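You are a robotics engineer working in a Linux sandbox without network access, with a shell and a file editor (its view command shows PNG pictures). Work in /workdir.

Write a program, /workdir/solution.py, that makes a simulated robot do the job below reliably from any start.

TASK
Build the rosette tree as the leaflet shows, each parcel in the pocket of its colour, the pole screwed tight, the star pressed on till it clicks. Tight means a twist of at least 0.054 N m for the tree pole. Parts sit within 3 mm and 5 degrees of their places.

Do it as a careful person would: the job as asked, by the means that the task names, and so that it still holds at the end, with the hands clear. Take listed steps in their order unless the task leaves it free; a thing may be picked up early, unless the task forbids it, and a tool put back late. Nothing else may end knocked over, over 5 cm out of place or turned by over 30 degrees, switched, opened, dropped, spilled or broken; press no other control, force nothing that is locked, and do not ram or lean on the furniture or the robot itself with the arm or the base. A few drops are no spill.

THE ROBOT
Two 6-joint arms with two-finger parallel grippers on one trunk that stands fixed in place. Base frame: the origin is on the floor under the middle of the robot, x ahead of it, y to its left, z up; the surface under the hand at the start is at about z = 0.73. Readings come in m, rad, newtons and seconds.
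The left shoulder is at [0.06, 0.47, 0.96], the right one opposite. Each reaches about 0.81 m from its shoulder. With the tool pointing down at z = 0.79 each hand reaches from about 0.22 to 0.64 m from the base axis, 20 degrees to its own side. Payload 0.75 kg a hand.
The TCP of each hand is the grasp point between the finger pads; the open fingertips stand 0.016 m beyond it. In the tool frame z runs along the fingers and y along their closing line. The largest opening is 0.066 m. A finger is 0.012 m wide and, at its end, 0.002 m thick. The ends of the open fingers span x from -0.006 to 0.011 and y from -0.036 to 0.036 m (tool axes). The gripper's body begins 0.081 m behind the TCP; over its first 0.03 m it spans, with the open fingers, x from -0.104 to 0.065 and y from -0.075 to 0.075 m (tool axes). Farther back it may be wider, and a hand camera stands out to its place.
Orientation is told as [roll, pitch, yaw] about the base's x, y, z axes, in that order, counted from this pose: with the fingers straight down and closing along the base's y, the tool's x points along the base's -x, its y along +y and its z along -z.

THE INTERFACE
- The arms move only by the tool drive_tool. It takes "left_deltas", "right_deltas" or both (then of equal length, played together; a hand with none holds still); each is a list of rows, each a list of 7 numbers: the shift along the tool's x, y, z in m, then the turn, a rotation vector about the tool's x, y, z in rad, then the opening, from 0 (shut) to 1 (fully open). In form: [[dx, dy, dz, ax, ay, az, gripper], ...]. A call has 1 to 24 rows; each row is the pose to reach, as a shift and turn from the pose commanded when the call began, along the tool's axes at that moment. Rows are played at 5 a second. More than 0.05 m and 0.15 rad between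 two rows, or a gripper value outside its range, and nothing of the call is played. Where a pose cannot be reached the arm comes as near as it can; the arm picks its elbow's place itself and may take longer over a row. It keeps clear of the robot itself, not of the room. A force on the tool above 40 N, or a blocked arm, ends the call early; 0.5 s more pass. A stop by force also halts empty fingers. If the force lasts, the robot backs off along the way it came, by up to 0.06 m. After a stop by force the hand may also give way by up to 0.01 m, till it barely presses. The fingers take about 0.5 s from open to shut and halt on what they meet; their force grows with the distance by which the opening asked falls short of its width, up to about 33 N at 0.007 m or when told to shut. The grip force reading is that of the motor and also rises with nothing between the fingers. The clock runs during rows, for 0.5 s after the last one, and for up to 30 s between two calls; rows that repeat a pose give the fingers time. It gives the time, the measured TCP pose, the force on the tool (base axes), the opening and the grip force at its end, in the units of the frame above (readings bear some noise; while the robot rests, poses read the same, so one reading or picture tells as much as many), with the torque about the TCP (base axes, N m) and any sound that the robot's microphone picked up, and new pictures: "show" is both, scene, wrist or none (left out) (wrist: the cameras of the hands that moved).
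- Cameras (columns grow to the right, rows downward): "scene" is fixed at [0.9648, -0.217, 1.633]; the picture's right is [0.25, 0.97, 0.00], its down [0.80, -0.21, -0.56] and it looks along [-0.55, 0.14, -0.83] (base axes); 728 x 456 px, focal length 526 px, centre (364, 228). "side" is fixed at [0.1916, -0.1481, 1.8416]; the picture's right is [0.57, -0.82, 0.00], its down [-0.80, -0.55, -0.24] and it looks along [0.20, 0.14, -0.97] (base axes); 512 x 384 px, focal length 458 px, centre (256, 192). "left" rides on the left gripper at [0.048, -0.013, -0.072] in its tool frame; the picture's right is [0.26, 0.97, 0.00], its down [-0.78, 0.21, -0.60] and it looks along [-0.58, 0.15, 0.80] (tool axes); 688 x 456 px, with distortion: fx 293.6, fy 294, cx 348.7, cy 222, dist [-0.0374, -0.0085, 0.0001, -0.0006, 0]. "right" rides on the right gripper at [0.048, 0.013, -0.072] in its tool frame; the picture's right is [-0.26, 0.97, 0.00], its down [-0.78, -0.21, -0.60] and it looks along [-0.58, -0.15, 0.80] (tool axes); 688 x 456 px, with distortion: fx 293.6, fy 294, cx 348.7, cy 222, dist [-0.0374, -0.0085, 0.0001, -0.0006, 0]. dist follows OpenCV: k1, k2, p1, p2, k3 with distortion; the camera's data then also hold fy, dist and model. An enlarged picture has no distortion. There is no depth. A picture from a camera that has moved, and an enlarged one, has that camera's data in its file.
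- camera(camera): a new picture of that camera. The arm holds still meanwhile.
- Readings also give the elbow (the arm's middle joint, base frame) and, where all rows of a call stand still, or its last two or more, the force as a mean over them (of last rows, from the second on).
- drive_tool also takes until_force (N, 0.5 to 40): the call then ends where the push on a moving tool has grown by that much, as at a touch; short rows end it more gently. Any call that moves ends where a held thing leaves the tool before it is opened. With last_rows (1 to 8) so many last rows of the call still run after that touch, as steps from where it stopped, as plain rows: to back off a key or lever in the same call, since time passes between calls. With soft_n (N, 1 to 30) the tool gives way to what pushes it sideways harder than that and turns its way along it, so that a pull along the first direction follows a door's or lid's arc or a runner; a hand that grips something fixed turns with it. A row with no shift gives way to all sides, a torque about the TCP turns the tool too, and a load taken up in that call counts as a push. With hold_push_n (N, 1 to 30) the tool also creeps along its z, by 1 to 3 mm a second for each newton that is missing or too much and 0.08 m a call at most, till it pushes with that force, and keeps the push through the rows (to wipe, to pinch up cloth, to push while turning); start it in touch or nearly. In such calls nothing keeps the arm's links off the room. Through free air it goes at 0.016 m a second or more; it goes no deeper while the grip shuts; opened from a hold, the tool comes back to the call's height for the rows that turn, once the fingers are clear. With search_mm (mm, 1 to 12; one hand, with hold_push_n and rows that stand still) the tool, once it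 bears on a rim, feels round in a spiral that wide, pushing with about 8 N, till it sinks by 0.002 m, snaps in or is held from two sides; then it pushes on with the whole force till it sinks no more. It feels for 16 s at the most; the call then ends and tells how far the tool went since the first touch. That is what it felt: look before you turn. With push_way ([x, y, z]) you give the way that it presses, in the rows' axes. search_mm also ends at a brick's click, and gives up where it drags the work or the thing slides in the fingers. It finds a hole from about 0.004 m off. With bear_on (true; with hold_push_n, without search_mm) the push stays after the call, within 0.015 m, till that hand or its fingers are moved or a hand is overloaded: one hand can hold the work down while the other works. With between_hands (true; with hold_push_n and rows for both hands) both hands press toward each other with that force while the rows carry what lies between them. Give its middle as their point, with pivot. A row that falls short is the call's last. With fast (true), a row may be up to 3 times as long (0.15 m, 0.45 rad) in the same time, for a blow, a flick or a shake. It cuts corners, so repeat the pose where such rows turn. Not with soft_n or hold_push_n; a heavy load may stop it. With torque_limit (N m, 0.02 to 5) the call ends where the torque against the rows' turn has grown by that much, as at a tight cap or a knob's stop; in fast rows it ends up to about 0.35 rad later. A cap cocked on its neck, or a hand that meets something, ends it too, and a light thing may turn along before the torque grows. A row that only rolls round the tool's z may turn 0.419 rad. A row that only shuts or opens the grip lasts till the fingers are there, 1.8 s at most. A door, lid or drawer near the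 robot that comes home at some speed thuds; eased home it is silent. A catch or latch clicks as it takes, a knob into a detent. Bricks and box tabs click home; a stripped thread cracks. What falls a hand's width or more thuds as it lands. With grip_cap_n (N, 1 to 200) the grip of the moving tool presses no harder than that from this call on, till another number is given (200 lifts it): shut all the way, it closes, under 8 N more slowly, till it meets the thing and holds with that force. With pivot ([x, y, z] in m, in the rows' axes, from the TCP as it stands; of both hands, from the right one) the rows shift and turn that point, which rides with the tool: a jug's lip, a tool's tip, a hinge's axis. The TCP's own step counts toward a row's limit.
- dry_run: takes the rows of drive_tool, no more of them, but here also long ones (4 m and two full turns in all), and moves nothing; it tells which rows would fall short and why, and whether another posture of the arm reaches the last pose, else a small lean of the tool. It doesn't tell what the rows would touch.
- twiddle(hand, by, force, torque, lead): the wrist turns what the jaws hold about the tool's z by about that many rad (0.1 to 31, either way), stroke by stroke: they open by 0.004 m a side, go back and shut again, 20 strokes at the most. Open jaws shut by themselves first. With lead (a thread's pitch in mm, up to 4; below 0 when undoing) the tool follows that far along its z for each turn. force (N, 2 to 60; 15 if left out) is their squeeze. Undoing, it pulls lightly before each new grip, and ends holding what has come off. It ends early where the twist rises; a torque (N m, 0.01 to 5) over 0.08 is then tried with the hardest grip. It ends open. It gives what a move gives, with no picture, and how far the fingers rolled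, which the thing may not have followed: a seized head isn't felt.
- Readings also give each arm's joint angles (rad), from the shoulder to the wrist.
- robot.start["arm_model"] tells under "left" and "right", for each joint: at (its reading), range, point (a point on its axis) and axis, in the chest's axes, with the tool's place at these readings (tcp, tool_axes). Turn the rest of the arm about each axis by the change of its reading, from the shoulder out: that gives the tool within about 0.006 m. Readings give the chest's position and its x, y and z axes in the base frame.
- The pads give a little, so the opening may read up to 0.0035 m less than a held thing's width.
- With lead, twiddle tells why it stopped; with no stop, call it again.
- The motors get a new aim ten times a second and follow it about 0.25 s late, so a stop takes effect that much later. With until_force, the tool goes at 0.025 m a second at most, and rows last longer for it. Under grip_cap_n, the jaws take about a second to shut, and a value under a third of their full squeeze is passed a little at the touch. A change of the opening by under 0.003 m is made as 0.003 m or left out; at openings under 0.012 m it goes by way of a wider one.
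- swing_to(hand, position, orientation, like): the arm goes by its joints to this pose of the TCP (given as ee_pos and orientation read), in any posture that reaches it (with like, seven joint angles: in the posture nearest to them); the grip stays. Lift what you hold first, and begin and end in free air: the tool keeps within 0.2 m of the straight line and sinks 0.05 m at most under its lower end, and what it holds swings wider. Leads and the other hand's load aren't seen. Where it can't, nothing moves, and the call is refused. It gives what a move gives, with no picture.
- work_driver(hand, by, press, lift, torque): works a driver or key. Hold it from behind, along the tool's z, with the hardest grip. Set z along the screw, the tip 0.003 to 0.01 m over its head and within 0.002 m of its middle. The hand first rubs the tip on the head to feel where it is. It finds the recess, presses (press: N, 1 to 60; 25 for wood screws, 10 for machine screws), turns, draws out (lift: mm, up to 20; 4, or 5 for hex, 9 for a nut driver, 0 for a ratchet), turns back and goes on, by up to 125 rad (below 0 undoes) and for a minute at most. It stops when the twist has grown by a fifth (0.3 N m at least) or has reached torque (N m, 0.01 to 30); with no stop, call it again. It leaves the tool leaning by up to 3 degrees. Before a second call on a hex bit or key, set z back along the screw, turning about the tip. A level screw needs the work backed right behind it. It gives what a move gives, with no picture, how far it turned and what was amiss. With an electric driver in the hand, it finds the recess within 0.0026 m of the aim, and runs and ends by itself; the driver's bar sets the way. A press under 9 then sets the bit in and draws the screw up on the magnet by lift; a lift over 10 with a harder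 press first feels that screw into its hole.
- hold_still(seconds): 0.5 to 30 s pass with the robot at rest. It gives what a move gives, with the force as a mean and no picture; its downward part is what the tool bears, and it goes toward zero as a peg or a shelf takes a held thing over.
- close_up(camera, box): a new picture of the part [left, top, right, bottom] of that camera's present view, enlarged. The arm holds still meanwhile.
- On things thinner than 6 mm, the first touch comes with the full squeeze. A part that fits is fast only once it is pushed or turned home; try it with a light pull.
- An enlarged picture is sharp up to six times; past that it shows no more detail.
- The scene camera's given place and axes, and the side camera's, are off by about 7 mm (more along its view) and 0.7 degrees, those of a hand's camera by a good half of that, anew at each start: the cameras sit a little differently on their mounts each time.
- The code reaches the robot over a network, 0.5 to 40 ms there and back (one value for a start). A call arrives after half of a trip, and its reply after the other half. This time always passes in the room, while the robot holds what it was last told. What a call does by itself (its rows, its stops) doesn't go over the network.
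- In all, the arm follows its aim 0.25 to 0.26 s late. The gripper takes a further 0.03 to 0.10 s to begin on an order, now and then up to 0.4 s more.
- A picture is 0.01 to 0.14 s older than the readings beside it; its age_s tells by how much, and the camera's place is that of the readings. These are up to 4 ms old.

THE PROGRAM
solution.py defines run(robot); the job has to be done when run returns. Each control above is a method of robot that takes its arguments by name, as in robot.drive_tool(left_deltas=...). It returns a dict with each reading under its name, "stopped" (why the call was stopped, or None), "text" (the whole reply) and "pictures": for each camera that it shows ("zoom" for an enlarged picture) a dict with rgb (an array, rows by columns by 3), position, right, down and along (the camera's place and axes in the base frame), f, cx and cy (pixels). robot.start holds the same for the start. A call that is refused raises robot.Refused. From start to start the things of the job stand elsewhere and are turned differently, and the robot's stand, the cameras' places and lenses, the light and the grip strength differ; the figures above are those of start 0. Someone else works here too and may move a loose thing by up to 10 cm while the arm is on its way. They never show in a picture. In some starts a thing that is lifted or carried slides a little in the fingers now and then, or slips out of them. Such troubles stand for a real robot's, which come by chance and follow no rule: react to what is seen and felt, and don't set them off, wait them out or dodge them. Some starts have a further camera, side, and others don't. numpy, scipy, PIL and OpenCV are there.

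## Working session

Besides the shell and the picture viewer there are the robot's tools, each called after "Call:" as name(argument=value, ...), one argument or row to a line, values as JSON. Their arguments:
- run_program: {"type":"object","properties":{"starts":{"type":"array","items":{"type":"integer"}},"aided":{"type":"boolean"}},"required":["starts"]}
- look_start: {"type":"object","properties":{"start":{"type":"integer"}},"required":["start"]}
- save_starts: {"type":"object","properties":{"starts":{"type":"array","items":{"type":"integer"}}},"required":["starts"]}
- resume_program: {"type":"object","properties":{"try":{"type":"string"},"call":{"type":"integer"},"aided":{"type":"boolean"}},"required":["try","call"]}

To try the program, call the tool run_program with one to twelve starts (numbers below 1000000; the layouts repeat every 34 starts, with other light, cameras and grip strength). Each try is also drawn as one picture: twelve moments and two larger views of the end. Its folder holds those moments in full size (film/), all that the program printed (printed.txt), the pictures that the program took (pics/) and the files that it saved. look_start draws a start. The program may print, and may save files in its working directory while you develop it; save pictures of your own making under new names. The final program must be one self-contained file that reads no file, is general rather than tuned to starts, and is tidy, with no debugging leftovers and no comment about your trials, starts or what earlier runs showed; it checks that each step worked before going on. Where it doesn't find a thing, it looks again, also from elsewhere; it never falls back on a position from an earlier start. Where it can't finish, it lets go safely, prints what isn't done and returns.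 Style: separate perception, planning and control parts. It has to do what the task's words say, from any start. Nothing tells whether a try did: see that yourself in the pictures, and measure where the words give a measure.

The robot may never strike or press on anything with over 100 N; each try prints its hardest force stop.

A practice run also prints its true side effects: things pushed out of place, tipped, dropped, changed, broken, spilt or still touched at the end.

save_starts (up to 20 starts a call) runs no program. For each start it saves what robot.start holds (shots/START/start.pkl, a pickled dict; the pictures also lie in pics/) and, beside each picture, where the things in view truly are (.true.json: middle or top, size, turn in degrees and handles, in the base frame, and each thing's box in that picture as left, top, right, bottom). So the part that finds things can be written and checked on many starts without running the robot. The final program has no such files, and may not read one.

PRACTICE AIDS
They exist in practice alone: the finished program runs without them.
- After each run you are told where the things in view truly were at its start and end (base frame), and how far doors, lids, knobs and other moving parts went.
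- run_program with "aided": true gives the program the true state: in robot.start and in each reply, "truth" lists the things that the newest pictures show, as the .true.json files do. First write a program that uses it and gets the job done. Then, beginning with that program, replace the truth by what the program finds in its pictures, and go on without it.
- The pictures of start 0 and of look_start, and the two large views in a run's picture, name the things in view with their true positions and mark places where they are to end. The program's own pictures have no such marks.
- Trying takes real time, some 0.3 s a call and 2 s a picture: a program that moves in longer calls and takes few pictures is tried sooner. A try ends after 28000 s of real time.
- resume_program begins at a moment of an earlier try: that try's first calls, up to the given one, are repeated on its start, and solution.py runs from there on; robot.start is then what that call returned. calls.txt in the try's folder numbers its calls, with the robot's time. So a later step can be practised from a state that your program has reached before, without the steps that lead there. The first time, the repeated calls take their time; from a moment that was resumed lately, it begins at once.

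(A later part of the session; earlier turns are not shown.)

```bash
cd /workdir && ls src dev tmp && wc -l src/* && cat src/00_header.py src/10_geometry.py src/15_shapes.py
```

```text
dev:
ba0.py
base0.py
build.sh
devtools.py
e1.py
e10.py
e11.py
e12.py
e13.py
e14.py
e15.py
e16.py
e17.py
e2.py
e3.py
e4.py
e5.py
e6.py
e7.py
e8.py
e9.py
ik0.py
kin0.py
plot.py
s1.py
s2.py
x5.py

src:
00_header.py
10_geometry.py
15_shapes.py
20_control.py
30_views.py
35_fit.py
40_map.py
42_parts.py
45_finder.py
50_plan.py
55_choose.py

tmp:
a.png
a1.py
a2.py
a3.py
a4.py
a5.py
a6.py
a7.py
b.png
ba2.py
big0.pkl
big5.pkl
big8.pkl
c.png
cal5.txt
cal_004_start0.pkl
cal_004_start5.pkl
cal_004_start8.pkl
cov.py
d.png
d0.py
d1.py
d2.py
d3.py
d4.py
dev031.pkl
m0.png
m12.png
m18.png
m6.png
mk_tracks.py
o0.png
o1.txt
o10.png
o2.txt
ortho.py
p1.py
p2.py
pre.py
prep.py
scene0.pkl
scene15.pkl
scene16.pkl
scene17.pkl
scene18.pkl
scene2.pkl
scene3.pkl
scene7.pkl
show.py
t.py
t1.py
t2.py
t3.py
tr_004_start0.pkl
tr_004_start5.pkl
tr_004_start8.pkl
trk0.pkl
trk031.pkl
trk15.pkl
trk16.pkl
trk17.pkl
trk18.pkl
trk2.pkl
trk3.pkl
trk7.pkl
   15 src/00_header.py
  143 src/10_geometry.py
  153 src/15_shapes.py
  181 src/20_control.py
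  141 src/30_views.py
  115 src/35_fit.py
   92 src/40_map.py
  188 src/42_parts.py
  134 src/45_finder.py
  103 src/50_plan.py
  149 src/55_choose.py
 1414 total
"""Builds the rosette tree: parcels, pole, trunk, rosettes with beads between them, and the star."""

import collections
import functools
import itertools
import math

import cv2
import numpy as np
from scipy.spatial.transform import Rotation

FULL_OPENING = 0.066
TABLE, MAT = 0.730, 0.739


# =============================================================================================
# Geometry and kinematics
# =============================================================================================

UP = np.array([0.0, 0.0, 1.0])
TOOL_DOWN = np.diag([-1.0, 1.0, -1.0])


def unit(v):
    return v / np.linalg.norm(v, axis=-1, keepdims=True)


def wrap(angle, period=2 * np.pi):
    return (angle + period / 2) % period - period / 2


def rot_z(a):
    c, s = math.cos(a), math.sin(a)
    return np.array([[c, -s, 0.0], [s, c, 0.0], [0.0, 0.0, 1.0]])


def rot_y(a):
    c, s = math.cos(a), math.sin(a)
    return np.array([[c, 0.0, s], [0.0, 1.0, 0.0], [-s, 0.0, c]])


def rot_exp(vector):
    return cv2.Rodrigues(np.asarray(vector, float))[0]


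def rot_log(matrix):
    return Rotation.from_matrix(matrix).as_rotvec()


def rot_between(a, b):
    """The smallest rotation that takes the unit vector a to b."""
    axis = np.cross(a, b)
    sine = np.linalg.norm(axis)
    return np.eye(3) if sine < 1e-9 else rot_exp(axis / sine * math.atan2(sine, a @ b))


def angle_between(a, b):
    return math.atan2(np.linalg.norm(np.cross(a, b)), a @ b)


def level(heading):
    return np.array([math.cos(heading), math.sin(heading), 0.0])


def tool_axes(heading, lean):
    """Tool axes with a level closing line, the fingers leaning from straight down to `heading`."""
    return rot_z(heading) @ rot_y(-lean) @ TOOL_DOWN


class Pose:
    """A rigid transform with the rotation R and the position p."""

    def __init__(self, R=None, p=(0.0, 0.0, 0.0)):
        self.R = np.eye(3) if R is None else R
        self.p = np.array(p, float)

    def __matmul__(self, other):
        return Pose(self.R @ other.R, self.R @ other.p + self.p)

    def inverse(self):
        return Pose(self.R.T, -self.R.T @ self.p)

    def apply(self, points):
        return np.asarray(points) @ self.R.T + self.p

    def shifted(self, shift):
        return Pose(self.R, self.p + shift)

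    def turned(self, rotation, centre):
        return Pose(rotation @ self.R, rotation @ (self.p - centre) + centre)

    def gap(self, other):
        """Distance and angle to another pose."""
        cosine = (np.sum(self.R * other.R) - 1) / 2
        return np.linalg.norm(self.p - other.p), math.acos(min(1.0, max(-1.0, cosine)))

    def towards(self, other, part):
        turn = rot_exp(part * rot_log(self.R.T @ other.R))
        return Pose(self.R @ turn, self.p + part * (other.p - self.p))


class Linkage:
    """One arm's kinematics. Joints: waist, shoulder, elbow, forearm roll, wrist pitch, roll."""

    JOINTS = [0, 1, 3, 4, 5, 6]

    def __init__(self, model, chest):
        points = np.array(model["point"])[self.JOINTS]
        axes = np.array(model["axis"])[self.JOINTS]
        forearm, hand = points[4] - points[2], np.array(model["tcp"]) - points[4]
        self.signs = np.sign([axes[0, 2], 1, 1, axes[3] @ forearm, 1, axes[5] @ hand])
        at = self.from_readings(model["at"])
        self.shoulder = points[1] + np.round(chest, 2)
        self.upper = (rot_z(at[0]) @ rot_y(at[1])).T @ (points[2] - points[1]) * [1, 0, 1]
        self.forearm, self.hand = np.linalg.norm(forearm), np.linalg.norm(hand)
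        self.limits = np.sort(np.array(model["range"])[self.JOINTS] * self.signs[:, None])

    def from_readings(self, angles):
        return np.array(angles)[self.JOINTS] * self.signs

    def to_readings(self, q):
        return np.insert(q * self.signs, 2, 0.0).tolist()

    def chain(self, q):
        """Elbow, wrist, tool pose and the joints' axes."""
        waist = rot_z(q[0])
        fore = waist @ rot_y(q[1] + q[2])
        rolled = fore @ rot_z(q[3])
        R = rolled @ rot_y(q[4]) @ rot_z(q[5])
        elbow = self.shoulder + waist @ rot_y(q[1]) @ self.upper
        wrist = elbow + self.forearm * fore[:, 2]
        axes = np.array([UP, waist[:, 1], waist[:, 1], fore[:, 2], rolled[:, 1], R[:, 2]])
        return elbow, wrist, Pose(R, wrist + self.hand * R[:, 2]), axes

    def forward(self, q):
        return self.chain(q)[2]

    def jacobian(self, q):
        elbow, wrist, tool, axes = self.chain(q)
        origins = np.array([self.shoulder, self.shoulder, elbow, wrist, wrist, wrist])
        return np.vstack([np.cross(axes, tool.p - origins).T, axes.T])

    def inverse(self, pose, near=None):
        """Joint angles for a pose, with the wrist posture nearest to `near`; None if too far."""
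        x, y, z = pose.p - self.hand * pose.R[:, 2] - self.shoulder
        upper, crook = math.hypot(self.upper[0], self.upper[2]), math.atan2(*self.upper[::2])
        cosine = (x * x + y * y + z * z - upper ** 2 - self.forearm ** 2) / (2 * upper * self.forearm)
        if abs(cosine) >= 1:
            return None
        bend = math.acos(cosine)
        rise = math.atan2(self.forearm * math.sin(bend), upper + self.forearm * cosine)
        arm = [math.atan2(y, x), math.atan2(math.hypot(x, y), z) - rise - crook, bend + crook]
        rest = (rot_z(arm[0]) @ rot_y(arm[1] + arm[2])).T @ pose.R
        roll, pitch = math.atan2(rest[1, 2], rest[0, 2]), math.acos(min(1.0, max(-1.0, rest[2, 2])))
        if abs(wrap(roll - (0.0 if near is None else near[3]))) > np.pi / 2:
            roll, pitch = wrap(roll + np.pi), -pitch
        last = (rot_z(roll) @ rot_y(pitch)).T @ rest
        return np.array(arm + [roll, pitch, math.atan2(last[1, 0], last[0, 0])])
# =============================================================================================
# The shapes of the parts and of the hand
# =============================================================================================

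class Solid:
    """A surface of quadrilaterals that knows which of its edges a camera sees.

    Each loft is a stack of closed rings, listed so that the outside is on the right when one
    walks along the rings' own way (counter-clockwise) with the next ring overhead. It comes with
    one material per band; bands whose material is None only hide other things.
    """

    def __init__(self, *lofts):
        quads, materials, edges, sides = [], [], [], []
        for rings, bands in lofts:
            count, first = rings.shape[1], len(quads)
            for k, j in itertools.product(range(len(bands)), range(count)):
                here, after = first + k * count + j, (j + 1) % count
                quads.append([rings[k, j], rings[k, after], rings[k + 1, after], rings[k + 1, j]])
                materials.append(bands[k])
                edges.append([rings[k, after], rings[k + 1, after]])
                sides.append([here, here - j + after])
                if k:
                    edges.append([rings[k, j], rings[k, after]])
                    sides.append([here, here - count])
        self.quads, self.materials = np.array(quads), np.array(materials, object)
        normals = np.cross(self.quads[:, 2] - self.quads[:, 0], self.quads[:, 3] - self.quads[:, 1])
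        self.areas, self.normals = np.linalg.norm(normals, axis=1) / 2, unit(normals)
        drawn = np.array([m is not None for m in materials])[np.array(sides)].all(1)
        self.edges, self.sides = np.array(edges)[drawn], np.array(sides)[drawn]
        self.sharp = (self.normals[self.sides[:, 0]] * self.normals[self.sides[:, 1]]).sum(1) < 0.8

    def cloud(self, spacing):
        """Points all over the surface, about `spacing` apart."""
        points = []
        for a, b, c, d in self.quads:
            u, v = (np.linspace(0, 1, int(np.linalg.norm(spans, axis=1).max() / spacing) + 2)[:, None]
                    for spans in ([b - a, c - d], [d - a, c - b]))
            points.append(((a + u * (b - a)) * (1 - v[:, None]) + (d + u * (c - d)) * v[:, None]).reshape(-1, 3))
        points = np.concatenate(points)
        return points[np.unique(np.round(points / spacing / 0.7), axis=0, return_index=True)[1]]

    def facing(self, eye):
        return ((eye - self.quads[:, 0]) * self.normals).sum(1) > 0

    def hides(self, points, eye):
        """Which points lie behind this solid, seen from `eye`."""
        front = self.facing(eye)
        quads, normals, rays = self.quads[front] - eye, self.normals[front], points - eye
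        walls = np.cross(np.roll(quads, -1, axis=1), quads)
        within = (rays @ walls.reshape(-1, 3).T).reshape(len(points), len(quads), 4).min(2) >= -1e-14
        return (within & (rays @ normals.T < (quads[:, 0] * normals).sum(1) - 1.5e-4)).any(1)

    def outline(self, eye, spacing):
        """Points and directions along the creases and contours that are seen from `eye`."""
        front = self.facing(eye)[self.sides].sum(1)
        edges = self.edges[(front == 1) | (self.sharp & (front == 2))]
        spans = edges[:, 1] - edges[:, 0]
        ends = np.cumsum(np.linalg.norm(spans, axis=1))
        places = np.arange(spacing / 2, ends[-1], spacing)
        which = np.searchsorted(ends, places)
        along = unit(spans[which])
        points = edges[which, 1] - along * (ends[which] - places)[:, None]
        seen = ~self.hides(points, eye)
        return points[seen], along[seen]


def ring(xy, z):
    return np.c_[xy, np.full(len(xy), z)]


def lathe(profile, bands, count=24):
    """A loft round the z axis through (radius, height) points in millimetres, from the foot up."""
    angles = np.arange(count) * 2 * np.pi / count
    circle = np.c_[np.cos(angles), np.sin(angles)] * 2 / (1 + math.cos(np.pi / count))
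    return np.array([ring(r * circle, z) for r, z in profile]) / 1000, bands


def prism(polygon, profile, bands, centre=(0, 0)):
    """A loft of a polygon through (scale, height) points, in millimetres."""
    return np.array([ring(scale * np.array(polygon) + centre, z) for scale, z in profile]) / 1000, bands


SQUARE = [(0.5, -0.5), (0.5, 0.5), (-0.5, 0.5), (-0.5, -0.5)]
BORE = [(6.5, 0), (5.55, -0.95)]
POCKETS = [(colour, np.array([0.036 * x, 0.036 * y, -0.008]))
           for colour, x, y in [("blue", 1, 1), ("blue", -1, -1), ("red", 1, -1), ("red", -1, 1)]]
BASE_HEIGHT, POLE_LENGTH, STUD_LENGTH = 0.022, 0.230, 0.0065

# Each part's frame lies in the middle of its top; the star's at the mouth of its socket.
BEAD = Solid(lathe([(5.55, -9.05), (6.5, -10), (8.8, -10), (10.1, -8.5), (10.8, -6.7), (11, -5), (10.8, -3.3),
                    (10.1, -1.5), (8.8, 0)] + BORE + [(5.55, -9.05)], ["bore"] + ["red"] * 8 + ["bore"] * 2))
TRUNK = Solid(lathe([(0, -50), (13, -50), (13, -0.2), (12.8, 0)] + BORE + [(5.55, -49)], ["brown"] * 4 + ["bore"] * 2))
CUP = Solid(lathe([(0, -32), (14, -32), (14, 0), (6.3, 0), (6.3, -20)], ["wood"] * 3 + ["bore"]))
POLE = Solid(lathe([(0, -236.5), (3, -236.5), (3, -230), (5, -230), (5, -1.8), (3.2, 0), (0, 0)],
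                   ["steel"] * 2 + ["wood"] * 4))
PARCEL = Solid(prism(SQUARE, [(0, -24), (26, -24), (26, 0), (0, 0)], ["paper"] * 3))
POST = Solid(lathe([(0, -9), (4, -9), (4, 0), (0, 0)], ["wood"] * 3))
LEAFLET = Solid(prism([(0, -215), (4, -215), (4, 215), (0, 215)], [(1, 0), (1, 330), (0.9, 331)], ["paper"] * 2))


def base_solid(size=120, pocket=27, hole=3.5):
    lofts = [prism(SQUARE, [(size, -8), (size, 0), (size - 1, 0)], ["brown"] * 2),
             lathe([(8, 0), (hole, 0), (hole, -8)], ["brown", "bore"])]
    for colour, floor in POCKETS:
        rings, bands = prism(SQUARE, [(size / 2, 0), (pocket, 0), (pocket, -8), (0, -8)],
                             ["brown", "brown", colour], 1000 * floor[:2])
        rings[0, :, :2] += np.sign(floor[:2]) * size / 4000 - floor[:2]
        lofts.append((rings, bands))
    return Solid(*lofts)


BASE = base_solid()


def rosette_solid(radius, foot):
    return Solid(lathe([(0, -15), (radius, -foot), (radius, 9 - foot), (11, -11), (11, 0)] + BORE + [(5.55, -14)],
                       [None, None, None, "wood", "wood", "bore", "bore"]))


def star_solid():
    angles = np.pi / 2 + np.arange(10) * np.pi / 5
    points = np.c_[np.cos(angles), np.sin(angles)] * np.tile([25, 12.3], 5)[:, None]
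    rings, bands = prism(points, [(0, -4), (1, -4), (1, 4), (0, 4)], ["glitter"] * 3, (0, 27))
    socket = lathe([(5.3, 10), (5.3, 1), (6.3, 0), (9.7, 0), (9.7, 16), (0, 16)], ["bore"] * 2 + ["gold"] * 3)
    return Solid((rings[..., [2, 0, 1]], bands), socket)


STAR = star_solid()


def finger_lofts(width):
    """Both fingers at an opening, in the tool's frame."""
    sections = [(-72, -20, 20, 7.5, 29), (-52, -29, 28, 6.8, 28), (-34, -22.5, 17, 5.0, 25), (16.3, -1.6, 8.3, 0, 1.6)]
    rings = np.array([ring([(x1, y0), (x1, y1), (x0, y1), (x0, y0)], z) for z, x0, x1, y0, y1 in sections])
    rings = np.r_[rings, rings[-1:] * 0 + rings[-1].mean(0)] / 1000 + [0, width / 2, 0]
    return [(side + [0, 0.001, 0], [None, None, "black", "black"]) for side in (rings, rings[:, ::-1] * [1, -1, 1])]


def slab(outline, y0, y1):
    """A part of the hand: an outline in the tool's x and z, drawn out along y."""
    rings, bands = prism(outline, [(0, y0), (1, y0), (1, y1), (0, y1)], [None] * 3, np.zeros(2))
    rings[[0, -1], :, :2] = rings[1, :, :2].mean(0)
    return rings[..., [0, 2, 1]], bands


def hand_body(side):
    """The fingers' rail, the motor and wrist, the hand's camera, and the bracket opposite."""
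    camera = 13 if side == "right" else -13
    return Solid(slab([(-35, -72), (30, -72), (30, -102), (-35, -102)], -75, 75),
                 slab([(-35, -102), (35, -102), (35, -225), (-35, -225)], -40, 40),
                 slab([(43, -71), (65, -71), (65, -93), (30, -105), (30, -90)], camera - 14, camera + 14),
                 slab([(-35, -95), (-95, -88), (-104, -93), (-113, -115), (-80, -135), (-35, -125)], -35, 35))
```

```bash
cd /workdir && cat src/20_control.py src/30_views.py
```

```text
# =============================================================================================
# Control
# =============================================================================================

class Trouble(Exception):
    """A step did not go as planned."""


class Arm:
    """Moves one arm to true poses, making up for its encoder offsets, sag and friction.

    `motor` holds the joint angles as the motors read them, `q` the true ones.
    """

    ROW_SHIFT, ROW_TURN, ROW_JOINT = 0.04, 0.13, 0.2
    AT_REST = np.array([3, 3, 3, 8, 8, 8]) * 1e-4
    STIFFNESS = np.array([58, 300, 380, 60, 60, 20])

    def __init__(self, robot, side):
        self.robot, self.side = robot, side
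        self.links = Linkage(robot.start["arm_model"][side], robot.start["chest position"])
        self.offsets, self.lens_error = np.zeros(6), Pose()
        self.learned_lag = {1: np.zeros(6), -1: np.zeros(6)}
        self.opening, self.sounds = FULL_OPENING, []
        self.note(robot.start)
        self.aim, self.aim_joints = self.links.forward(self.motor), self.motor.copy()
        self.lens = View(robot.start["pictures"][side], side)
        self.mount = self.aim.inverse() @ self.lens.read
        self.body = hand_body(side).cloud(0.012)

    # ----- readings

    def note(self, reply):
        """Takes over the readings of a reply; the fine TCP reading refines the coarse joints."""
        def read(name):
            return reply[f"{self.side}_{name}"]
        coarse = self.links.from_readings(read("joint angles"))
        model = self.links.forward(coarse)
        axes = Rotation.from_euler("xyz", read("orientation")).as_matrix() @ TOOL_DOWN
        miss = np.r_[read("ee_pos") - model.p, rot_log(axes @ model.R.T)]
        weights = 1 / np.array([1e-4] * 3 + [1.2e-3] * 3)
        J = self.links.jacobian(coarse) * weights[:, None]
        self.motor = coarse + np.linalg.solve(J.T @ J + np.eye(6) / 7e-4 ** 2, J.T @ (miss * weights))
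        self.width, self.force = read("grip_width"), np.array(read("force"))
        self.sounds += [line for line in reply["text"].splitlines() if line.startswith("heard")]
        self.reply, self.rested = reply, False

    @property
    def q(self):
        return self.motor + self.offsets

    @property
    def pose(self):
        return self.links.forward(self.q)

    def lag(self, q, way):
        """How far each joint stands from its command while it turns in the direction `way`."""
        _, _, tool, axes = self.links.chain(q)
        upper, fore = math.sin(q[1] + 0.2), math.sin(q[1] + q[2])
        _, hand, _, roll, pitch, _ = axes @ np.cross(UP, tool.R[:, 2])
        rising = np.array([-3.2, -3.3 + 8 * upper + 1.1 * fore + 3.5 * hand, -4.5 + 4.2 * fore + 1.7 * hand,
                           -3.5 + 4.9 * roll - 1.1 * abs(roll), -4.5 + 4.9 * pitch - 1.1 * abs(pitch), -4.5])
        falling = np.array([2.4, 5.6 + 28.8 * upper + 21.5 * fore + 4.9 * hand, 14 * fore - 1.9 * hand,
                            4.5 + 4.9 * roll + 1.1 * abs(roll), 2.8 + 4.9 * pitch + 1.1 * abs(pitch), 3.0])
        return ((rising / 1000 + self.learned_lag[1]) * (1 + way)
                + (falling / 1000 + self.learned_lag[-1]) * (1 - way)) / 2

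    # ----- moves

    def play(self, commands, **options):
        """Plays motor commands, one a row, in as few calls as the row limits allow."""
        rows, last = [], self.aim
        for command in commands:
            pose = self.links.forward(command)
            shift, turn = last.gap(pose)
            parts = int(max(shift / 0.049, turn / 0.147)) + 1
            rows += [last.towards(pose, k / parts) for k in range(1, parts)] + [pose]
            last = pose
        for first in range(0, len(rows), 24):
            batch, back = rows[first:first + 24], self.aim.inverse()
            deltas = [[*step.p, *rot_log(step.R), self.opening / FULL_OPENING] for step in (back @ row for row in batch)]
            self.note(self.robot.drive_tool(**{f"{self.side}_deltas": np.array(deltas).tolist()}, **options))
            self.aim, stop = batch[-1], self.reply["stopped"]
            if stop or "out of reach" in self.reply["text"]:
                self.swing(self.q)
                raise Trouble(f"the {self.side} arm did not get there: {stop or 'out of reach'}")
        self.aim_joints = np.array(commands[-1])

    def swing(self, q):
        """Goes by the joints to true angles; the command is known exactly after it."""
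        command = q - self.offsets - self.lag(q, np.clip((q - self.q) / 0.01, -1, 1))
        pose = self.links.forward(command)
        angles = Rotation.from_matrix(pose.R @ TOOL_DOWN).as_euler("xyz")
        try:
            self.note(self.robot.swing_to(hand=self.side, position=pose.p.tolist(), orientation=angles.tolist(),
                                          like=self.links.to_readings(command)))
        except self.robot.Refused as refusal:
            raise Trouble(f"the {self.side} arm cannot swing there: {refusal}") from None
        self.aim, self.aim_joints = pose, command

    def follow(self, path, pace=1.0, rest=1, **options):
        """Goes through true joint waypoints, leading each joint by its friction."""
        points = [self.q]
        for target in path:
            start = points[-1]
            probes = [self.links.forward(start + (target - start) * k / 4) for k in range(5)]
            shift, turn = 4 * np.max([a.gap(b) for a, b in zip(probes, probes[1:])], axis=0)
            size = max(shift / self.ROW_SHIFT, turn / self.ROW_TURN, np.abs(target - start).max() / self.ROW_JOINT)
            count = int(size / pace) + 1
            points += [start + (target - start) * k / count for k in range(1, count + 1)]
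        commands = [q - self.offsets - self.lag(q, np.clip((q - before) / self.AT_REST / 2, -1, 1))
                    for before, q in zip(points, points[1:])]
        self.play(commands + commands[-1:] * rest, **options)

    def through(self, poses, **options):
        path = [self.q]
        for pose in poses:
            path.append(self.links.inverse(pose, path[-1]))
            if path[-1] is None:
                raise Trouble(f"a pose is out of the {self.side} arm's reach")
        self.follow(path[1:], **options)

    def line(self, goal, **options):
        """Goes straight to a pose."""
        start = self.pose
        shift, turn = start.gap(goal)
        count = int(max(shift / 0.02, turn / 0.1)) + 1
        self.through([start.towards(goal, k / count) for k in range(1, count + 1)], **options)

    def nudge(self, goal, free=True):
        """One short step to a pose near by; in free air it also learns the joints' lag."""
        now, scale = self.pose, np.array([1, 1, 1, 0.06, 0.06, 0.06])
        miss = np.r_[goal.p - now.p, rot_log(goal.R @ now.R.T)]
        J = self.links.jacobian(self.q) * scale[:, None]
        step = np.linalg.solve(J.T @ J + 0.012 ** 2 * np.eye(6), J.T @ (miss * scale))
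        way = np.sign(step) * (np.abs(step) > self.AT_REST)
        target = self.motor + step * np.abs(way)
        self.play([target - self.lag(self.q, way)] * 2)
        for sense, learned in self.learned_lag.items():
            learned[:3] += (0.5 * free * np.clip(self.motor - target, -0.008, 0.008) * (way == sense))[:3]
        return self.pose.p - goal.p

    def relax(self):
        """Takes the strain out of the joints, so that they do not creep."""
        self.play([self.motor - self.lag(self.q, 0)])
        self.rested = True

    def grip(self, opening, rows=3, **options):
        """Sets the fingers' opening, in metres, and waits for them."""
        self.opening = opening
        self.play([self.aim_joints] * rows, **options)

    # ----- the hand's camera

    def true_camera(self, view):
        """Where the camera truly was when it took a picture."""
        mount = self.links.forward(view.motor).inverse() @ view.read
        return self.links.forward(view.motor + self.offsets) @ self.lens_error @ mount

    def camera_at(self, tool):
        """The hand's camera as it stands, or would stand, with the tool at a pose."""
        self.lens.pose = tool @ self.lens_error @ self.mount
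        return self.lens

    def look(self, point=None, radius=None):
        """Takes a picture at rest, enlarged to a radius round a point if those are given."""
        if not self.rested:
            self.relax()
        if point is None:
            reply = self.robot.camera(camera=self.side)
        else:
            lens = self.camera_at(self.pose)
            size = np.array(lens.size)
            zoom = np.clip(size[1] / 2 / lens.K[0, 0] * np.linalg.norm(point - lens.pose.p) / radius, 1, 6)
            corner = np.clip(lens.project(point) - size / zoom / 2, 0, size - size / zoom)
            reply = self.robot.close_up(camera=self.side, box=np.r_[corner, corner + size / zoom].astype(int).tolist())
        view = View(reply["pictures"][self.side if point is None else "zoom"], self.side)
        view.motor, view.tool, view.width = self.motor, self.pose, self.width
        view.pose = self.true_camera(view)
        view.screens = [(Solid(*finger_lofts(self.width + 0.001)), view.tool)]
        return view
# =============================================================================================
# Perception: pictures and self-calibration
# =============================================================================================

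class View:
    """A picture with its camera; `read` is the camera's pose as told, `pose` the true one."""

    def __init__(self, picture, side):
        self.side = side
        self.rgb = np.ascontiguousarray(picture["rgb"])
        f = picture["f"]
        self.K = np.array([[f, 0, picture["cx"]], [0, picture.get("fy", f), picture["cy"]], [0, 0, 1.0]])
        self.dist = np.array(picture.get("dist", np.zeros(5)), float)
        axes = np.array([picture["right"], picture["down"], picture["along"]]).T
        self.read = self.pose = Pose(Rotation.from_matrix(axes).as_matrix(), picture["position"])
        self.size = self.rgb.shape[1::-1]
        self.screens, self.cache = [], {}

    def blurred(self, sigma):
        level = max(-1, round(2 * math.log2(sigma)))
        if level not in self.cache:
            self.cache[level] = cv2.GaussianBlur(self.rgb.astype(np.float32), (0, 0), 2 ** (level / 2))
        return self.cache[level]

    def project(self, points):
        """Pixels of world points; those behind or far beside the camera land outside."""
        local = (np.asarray(points) - self.pose.p) @ self.pose.R
        xy = local[..., :2] / np.maximum(local[..., 2:], 1e-4)
        r2 = np.minimum((xy ** 2).sum(-1, keepdims=True), 3.0)
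        xy = xy * (1 + r2 * (self.dist[0] + r2 * self.dist[1]))
        return xy * [self.K[0, 0], self.K[1, 1]] + self.K[:2, 2]

    def normalised(self, pixels):
        pixels = np.asarray(pixels, float).reshape(-1, 1, 2)
        return cv2.undistortPointsIter(pixels, self.K, self.dist, None, None, (3, 20, 1e-9))[:, 0]

    def rays(self, pixels):
        xy = self.normalised(pixels)
        return unit(np.c_[xy, np.ones(len(xy))]) @ self.pose.R.T

    def onto_level(self, pixels, height):
        rays = self.rays(pixels)
        return self.pose.p + rays * ((height - self.pose.p[2]) / rays[:, 2:])

    def inside(self, pixels, border=0):
        return ((pixels >= border) & (pixels <= np.array(self.size) - 1 - border)).all(-1)


def find_features(view, sift):
    """SIFT features away from the black fingers: normalised places and descriptors."""
    grey = cv2.cvtColor(view.rgb, cv2.COLOR_RGB2GRAY)
    bright = np.percentile(grey, 80)
    dark = (cv2.GaussianBlur(view.rgb.max(2), (0, 0), 1.5) < 0.33 * bright).astype(np.uint8)
    dark = cv2.dilate(cv2.morphologyEx(dark, cv2.MORPH_OPEN, np.ones((15, 15))), np.ones((17, 17)))
    keys, descriptors = sift.detectAndCompute(cv2.convertScaleAbs(grey, alpha=140 / bright), 1 - dark)
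    return view.normalised([k.pt for k in keys]), np.sqrt(descriptors / descriptors.sum(1, keepdims=True))


def match_features(first, second):
    """Index pairs of features that look alike and agree on one relative pose."""
    distance = np.sqrt(np.maximum(2 - 2 * first[1] @ second[1].T, 0))
    best, nearest = distance.argmin(1), np.partition(distance, 1, axis=1)
    mutual = distance.argmin(0)[best] == np.arange(len(best))
    a = np.flatnonzero((nearest[:, 0] < 0.78 * nearest[:, 1]) & mutual)
    if len(a) < 16:
        return []
    _, agree = cv2.findEssentialMat(first[0][a], second[0][best[a]], np.eye(3), cv2.USAC_FAST, 0.99, 0.003, 300)
    if agree is None or agree.sum() < 12:
        return []
    a = a[agree.ravel() > 0]
    return zip(a, best[a])


def find_tracks(views):
    """Features seen in three views or more, as arrays: view index, track index, normalised place."""
    sift = cv2.SIFT_create(1000, contrastThreshold=0.02, enable_precise_upscale=True)
    features = [find_features(view, sift) for view in views]
    track_of = {}
    for i, j in itertools.combinations(range(len(views)), 2):
        for a, b in match_features(features[i], features[j]):
            one, other = track_of.setdefault((i, a), {i: a}), track_of.setdefault((j, b), {j: b})
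            if not one.keys() & other.keys():
                one.update(other)
                track_of.update(dict.fromkeys(other.items(), one))
    tracks = [t for t in {id(t): t for t in track_of.values()}.values() if len(t) >= 3]
    seen = [(i, k, features[i][0][a]) for k, track in enumerate(tracks) for i, a in track.items()]
    return tuple(np.array(column) for column in zip(*seen))


def sum_by(index, values):
    total = np.zeros((index.max() + 1,) + values.shape[1:])
    np.add.at(total, index, values)
    return total


def calibrate(arms, views):
    """Finds each arm's encoder offsets and its camera's mounting error by bundle adjustment.

    Gives the features' places in the world and the median miss in pixels.
    """
    view_of, track_of, seen = find_tracks(views)
    prior = np.tile([0.03, 0.02, 0.02, 0.06, 0.06, 0.06] + [0.004] * 3 + [0.007] * 2, len(arms))

    def cameras(x):
        for arm, error in zip(arms.values(), x.reshape(len(arms), -1)):
            arm.offsets, arm.lens_error = error[:6].copy(), Pose(rot_exp([*error[9:], 0]), error[6:9])
        poses = [arms[v.side].true_camera(v) for v in views]
        return np.array([c.p for c in poses]), np.array([c.R for c in poses])

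    x = np.zeros(len(prior))
    P, R = cameras(x)
    rays = unit(np.einsum("nij,nj->ni", R[view_of], np.c_[seen, np.ones(len(seen))]))
    across = np.eye(3) - rays[:, :, None] * rays[:, None, :]
    points = np.linalg.solve(sum_by(track_of, across + 1e-3 * np.eye(3)),
                             sum_by(track_of, across @ P[view_of][..., None] + 1e-3 * (P[view_of] + 0.4 * rays)[..., None]))[..., 0]
    f = views[0].K[0, 0]
    for step in range(14):
        P, R = cameras(x)
        moves = [cameras(x + 1e-6 * e) for e in np.eye(len(x))]
        by_error = np.stack([np.c_[p - P, rot_log(r @ R.transpose(0, 2, 1))] for p, r in moves], -1) / 1e-6
        offset = points[track_of] - P[view_of]
        local = np.einsum("nji,nj->ni", R[view_of], offset)
        depth = np.maximum(local[:, 2:], 0.03)
        miss = (local[:, :2] / depth - seen) * f
        slope = np.concatenate([np.tile(np.eye(2), (len(miss), 1, 1)), -(local[:, :2] / depth)[..., None]], 2)
        J_point = f / depth[..., None] * slope @ R[view_of].transpose(0, 2, 1)
        J_error = np.concatenate([-J_point, np.cross(J_point, offset[:, None])], 2) @ by_error[view_of]
        size = np.linalg.norm(miss, axis=1)
        weight = ((local[:, 2] > 0.03) / (1 + (size / max(0.6, 16 * 0.6 ** step)) ** 2) / 0.25)[:, None, None]
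        to_error, to_point = (weight * J_error).transpose(0, 2, 1), (weight * J_point).transpose(0, 2, 1)
        inverse = np.linalg.inv(sum_by(track_of, to_point @ J_point) + 100 * np.eye(3))
        coupling, pull = sum_by(track_of, to_error @ J_point), sum_by(track_of, to_point @ miss[..., None])
        reduced = coupling @ inverse
        H = (to_error @ J_error).sum(0) + np.diag(prior ** -2) - (reduced @ coupling.transpose(0, 2, 1)).sum(0)
        g = (to_error @ miss[..., None]).sum(0)[:, 0] + x / prior ** 2 - (reduced @ pull).sum(0)[:, 0]
        change = -np.linalg.solve(H, g)
        points -= (inverse @ (pull + (change @ coupling)[..., None]))[..., 0]
        x += change
    for view, p, r in zip(views, *cameras(x)):
        view.pose, view.tool = Pose(r, p), arms[view.side].links.forward(view.motor + arms[view.side].offsets)
    return points[sum_by(track_of, 1.0 * (size < 1)) >= 3], np.median(size)
```

```bash
cd /workdir && cat src/35_fit.py src/40_map.py
```

```text
# =============================================================================================
# Perception: fitting a shape's edges to pictures
# =============================================================================================

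def sample(image, pixels):
    pixels = pixels.astype(np.float32)
    return cv2.remap(image, pixels[..., 0], pixels[..., 1], cv2.INTER_LINEAR, borderMode=cv2.BORDER_REPLICATE)


class Edges:
    """A solid's outline in one view: pixels, their normals, and how they follow a change of pose."""

    def __init__(self, solid, pose, view, spacing, screens):
        eye = view.pose.p
        points, along = solid.outline(pose.inverse().apply(eye), spacing)
        points, along = pose.apply(points), along @ pose.R.T
        pixels = view.project(points)
        seen = view.inside(pixels, 4)
        for screen, place in screens:
            back = place.inverse()
            seen &= ~screen.hides(back.apply(points), back.apply(eye))
        points, along, self.pixels = points[seen], along[seen], pixels[seen]
        slope = (view.project(points[:, None] + 1e-5 * np.eye(3)) - self.pixels[:, None]) / 1e-5
        self.by_pose = np.concatenate([slope, np.cross((points - pose.p)[:, :, None], slope, axis=1)], 1)
        tangent = np.einsum("ni,nij->nj", along, slope)
        self.normals = unit(tangent[:, ::-1] * [1, -1] + 1e-9)
        self.scale = view.K[0, 0] / np.linalg.norm(points - eye, axis=1)
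        self.weights = np.minimum(np.linalg.norm(tangent, axis=1) / self.scale, 1)
        self.view = view

    def profiles(self, reach, count=15):
        """The strength of the picture's edges at offsets, in pixels, across the outline."""
        step = max(0.5, reach * np.median(self.scale) / count)
        image = self.view.blurred(0.8 * step)
        offsets = np.arange(-count - 1, count + 2) * step
        colours = sample(image, self.pixels[:, None] + offsets[:, None] * self.normals[:, None])
        change = colours[:, 2:] - colours[:, :-2]
        change = np.linalg.norm(change + 1.5 * (change - change.mean(2, keepdims=True)), axis=2)
        return offsets[1:-1], change, colours.mean(2)[:, 1:-1] + 25

    def find(self, reach):
        """For each point the offset of the likeliest edge, and its weight."""
        offsets, change, brightness = self.profiles(reach)
        strength = change / brightness
        strength = strength / (strength + 0.25)
        peak = (change[:, 1:-1] >= change[:, :-2]) & (change[:, 1:-1] > change[:, 2:])
        score = (strength ** 2 * np.exp(-2 * (offsets / offsets[-1]) ** 2))[:, 1:-1] * peak
        rows, best = np.arange(len(score)), score.argmax(1) + 1
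        a, b, c = (change[rows, best + k] for k in (-1, 0, 1))
        fine = np.clip(0.5 * (c - a) / np.maximum(2 * b - a - c, 1e-6), -0.5, 0.5)
        return offsets[best] + fine * (offsets[1] - offsets[0]), strength[rows, best] * peak.any(1)

    def evidence(self, changes, grain):
        """How well the outline lies on edges after each of many small changes of pose."""
        step = max(1.0, grain * np.median(self.scale))
        image = self.view.blurred(0.7 * step)
        pixels = self.pixels + np.einsum("ki,nij->knj", changes, self.by_pose)
        one, other = (sample(image, pixels + side * step * self.normals) for side in (-1, 1))
        change = one - other
        change = np.linalg.norm(change + 1.5 * (change - change.mean(2, keepdims=True)), axis=2)
        strength = change / ((one + other).mean(2) / 2 + 25)
        return (strength / (strength + 0.5) * self.view.inside(pixels)) @ self.weights


class Fit:
    """A solid's pose as found in some views; `support` is the share of its outline that is there."""

    def __init__(self, solid, views, pose, spread, spacing=0.001, screens=()):
        """`spread` is how far the pose may be from the guess: shifts and turns in base axes."""
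        self.solid, self.views, self.spacing = solid, views, spacing
        self.guess = self.pose = pose
        self.prior = np.diag(np.array(spread, float) ** -2) if np.ndim(spread) == 1 else spread
        self.screens = [[*screens, *view.screens] for view in views]
        self.support = self.score = 0.0

    def edges(self):
        found = [Edges(self.solid, self.pose, v, self.spacing, s) for v, s in zip(self.views, self.screens)]
        return [edges for edges in found if len(edges.pixels)]

    def move(self, change):
        self.pose = Pose(rot_exp(change[3:]) @ self.pose.R, self.pose.p + change[:3])

    def search(self, radius, grain, axes=np.eye(3)[:2]):
        """Tries all shifts within a radius along two axes."""
        steps = np.arange(-int(radius / grain), int(radius / grain) + 1) * grain
        shifts = np.array([s for s in itertools.product(steps, steps) if math.hypot(*s) <= radius]) @ axes
        changes, edges = np.c_[shifts, 0 * shifts], self.edges()
        if edges:
            scores = sum(e.evidence(changes, grain) for e in edges) / sum(e.weights.sum() for e in edges)
            self.move(changes[scores.argmax()])
            self.score, self.guess = scores.max(), self.pose
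        return self

    def refine(self, reaches=(0.002, 0.0012, 0.0007, 0.0005)):
        for reach in reaches:
            edges = self.edges()
            if not edges:
                break
            found = [e.find(reach) for e in edges]
            scale = np.concatenate([e.scale for e in edges])
            miss = np.concatenate([offsets for offsets, _ in found]) / scale
            strength = np.concatenate([strength for _, strength in found])
            share = np.concatenate([e.weights for e in edges])
            J = np.concatenate([np.einsum("nij,nj->ni", e.by_pose, e.normals) for e in edges]) / scale[:, None]
            drift = np.r_[self.pose.p - self.guess.p, rot_log(self.pose.R @ self.guess.R.T)]
            change, noise = np.zeros(6), np.hypot(0.0002, 1 / scale)
            for width in (0.6, 0.4, 0.3, 0.25):
                left = miss - J @ change
                weight = share * strength / noise ** 2 / (1 + (left / np.maximum(width * reach, 0.5 / scale)) ** 2) ** 2
                self.information = J.T @ (weight[:, None] * J) + self.prior
                change = np.linalg.solve(self.information, J.T @ (weight * miss) - self.prior @ drift)
            self.move(change)
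            there = (np.abs(miss - J @ change) < noise) & (strength > 0.25)
            self.support, self.length = there @ share / share.sum(), share.sum() * self.spacing
        return self
# =============================================================================================
# Perception: the table seen from above
# =============================================================================================

def colour_cast(views):
    """One camera's colour cast, as logarithms, from the grey mat that fills the table's middle."""
    middle = np.stack(np.meshgrid(np.linspace(0.35, 0.6, 40), np.linspace(-0.25, 0.1, 60), MAT), -1)[:, :, 0]
    colours = []
    for view in views:
        pixels = view.project(middle)
        colours.append(sample(view.rgb, pixels)[sample(clear_share(view), pixels) > 0.5])
    colours = np.log(np.concatenate(colours) + 6.0)
    return np.median(colours - colours[:, 1:2], 0).astype(np.float32)


def clear_share(view, screens=()):
    """An image that fades from 1 to 0 towards the picture's border and towards what screens it."""
    clear = np.pad(np.ones((view.size[1] - 2, view.size[0] - 2), np.uint8), 1)
    for solid, pose in [*view.screens, *screens]:
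        quads = pose.apply(solid.quads)
        ahead = ((quads - view.pose.p) @ view.pose.R[:, 2] > 0.005).all(1)
        for quad in view.project(quads[ahead]):
            cv2.fillConvexPoly(clear, quad.astype(np.int32), 0)
    return np.clip((cv2.distanceTransform(clear, cv2.DIST_L2, 3) - 4) / 40, 0, 1) ** 2


def kernel(radius, inner=-1):
    """Offsets, as complex numbers, and weights that average over a disc or a ring of cells."""
    steps = np.arange(-int(radius), int(radius) + 1)
    offsets = steps[:, None] + 1j * steps
    within = (abs(offsets) <= radius) & (abs(offsets) > inner)
    return offsets, (within / within.sum()).astype(np.float32)


def mean_within(image, radius, inner=-1):
    return cv2.filter2D(image, -1, kernel(radius, inner)[1])


class TopView:
    """Many pictures merged into one map of the table, a millimetre to the cell.

    Colours are logarithms, counted from those of the mat: `tint` has red over green as its real
    and blue over green as its imaginary part. Things are sharp at the height that it is made for.
    """

    CORNER, SHAPE, COARSE = np.array([0.14, -0.70]), (720, 1280), 8
    TINTS = {"red": 0.8 + 0.08j, "blue": -0.27 + 0.46j, "green": -0.6 - 0.3j, "gold": 0.27 - 0.9j,
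             "brown": 0.31 - 0.28j, "wood": 0.15 - 0.21j}

    def __init__(self, layers, height):
        """Each layer is a view with its logarithmic colours and its clear share."""
        rows, columns = (np.arange(0, n, self.COARSE) + (self.COARSE - 1) / 2 for n in self.SHAPE)
        xy = self.place(np.stack(np.meshgrid(rows, columns, indexing="ij"), -1))
        points = np.concatenate([xy, np.full(xy.shape[:2] + (1,), height)], -1)
        colours, total = np.zeros(self.SHAPE + (3,), np.float32), np.full(self.SHAPE, 1e-4, np.float32)
        for view, logarithm, clear in layers:
            rays = points - view.pose.p
            distance = np.linalg.norm(rays, axis=2)
            pixels = self.fine(view.project(points))
            weight = sample(clear, pixels) * self.fine((rays[..., 2] / distance) ** 6 / distance ** 3)
            colours += sample(logarithm, pixels) * weight[..., None]
            total += weight
        red, green, blue = np.moveaxis(colours / total[..., None], -1, 0)
        self.light, self.tint = (red + green + blue) / 3, red - green + 1j * (blue - green)
        self.seen = total > 0.01

    def fine(self, grid):
        return cv2.resize(grid.astype(np.float32), self.SHAPE[::-1])

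    @classmethod
    def place(cls, cell):
        return cls.CORNER + np.asarray(cell) / 1000

    @classmethod
    def cell(cls, place):
        return np.round((np.asarray(place)[..., :2] - cls.CORNER) * 1000).astype(int)

    def share(self, colour):
        """How much of each cell has a colour."""
        relative = self.tint / np.complex64(self.TINTS[colour])
        share = np.clip(relative.real, 0, 1) * np.exp(-(np.angle(relative) / 0.45) ** 2)
        return share * np.clip(-2.5 * self.light - 0.75, 0, 1) if colour == "brown" else share

    def spokes(self, radius, inner):
        """How well the brightness in a ring round each cell runs in straight lines to that cell."""
        light = cv2.GaussianBlur(self.light, (0, 0), 0.8)
        slope = (cv2.Sobel(light, -1, 0, 1) + 1j * cv2.Sobel(light, -1, 1, 0)) ** 2
        grain = cv2.GaussianBlur(np.dstack([slope.real, slope.imag, abs(slope)]), (0, 0), 1.5)
        offsets, weights = kernel(radius, inner)
        across = -np.exp(2j * np.angle(offsets)) * weights
        return sum(cv2.filter2D(grain[..., k] / (grain[..., 2] + 0.004), -1, part.astype(np.float32))
                   for k, part in enumerate((across.real, across.imag)))
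```

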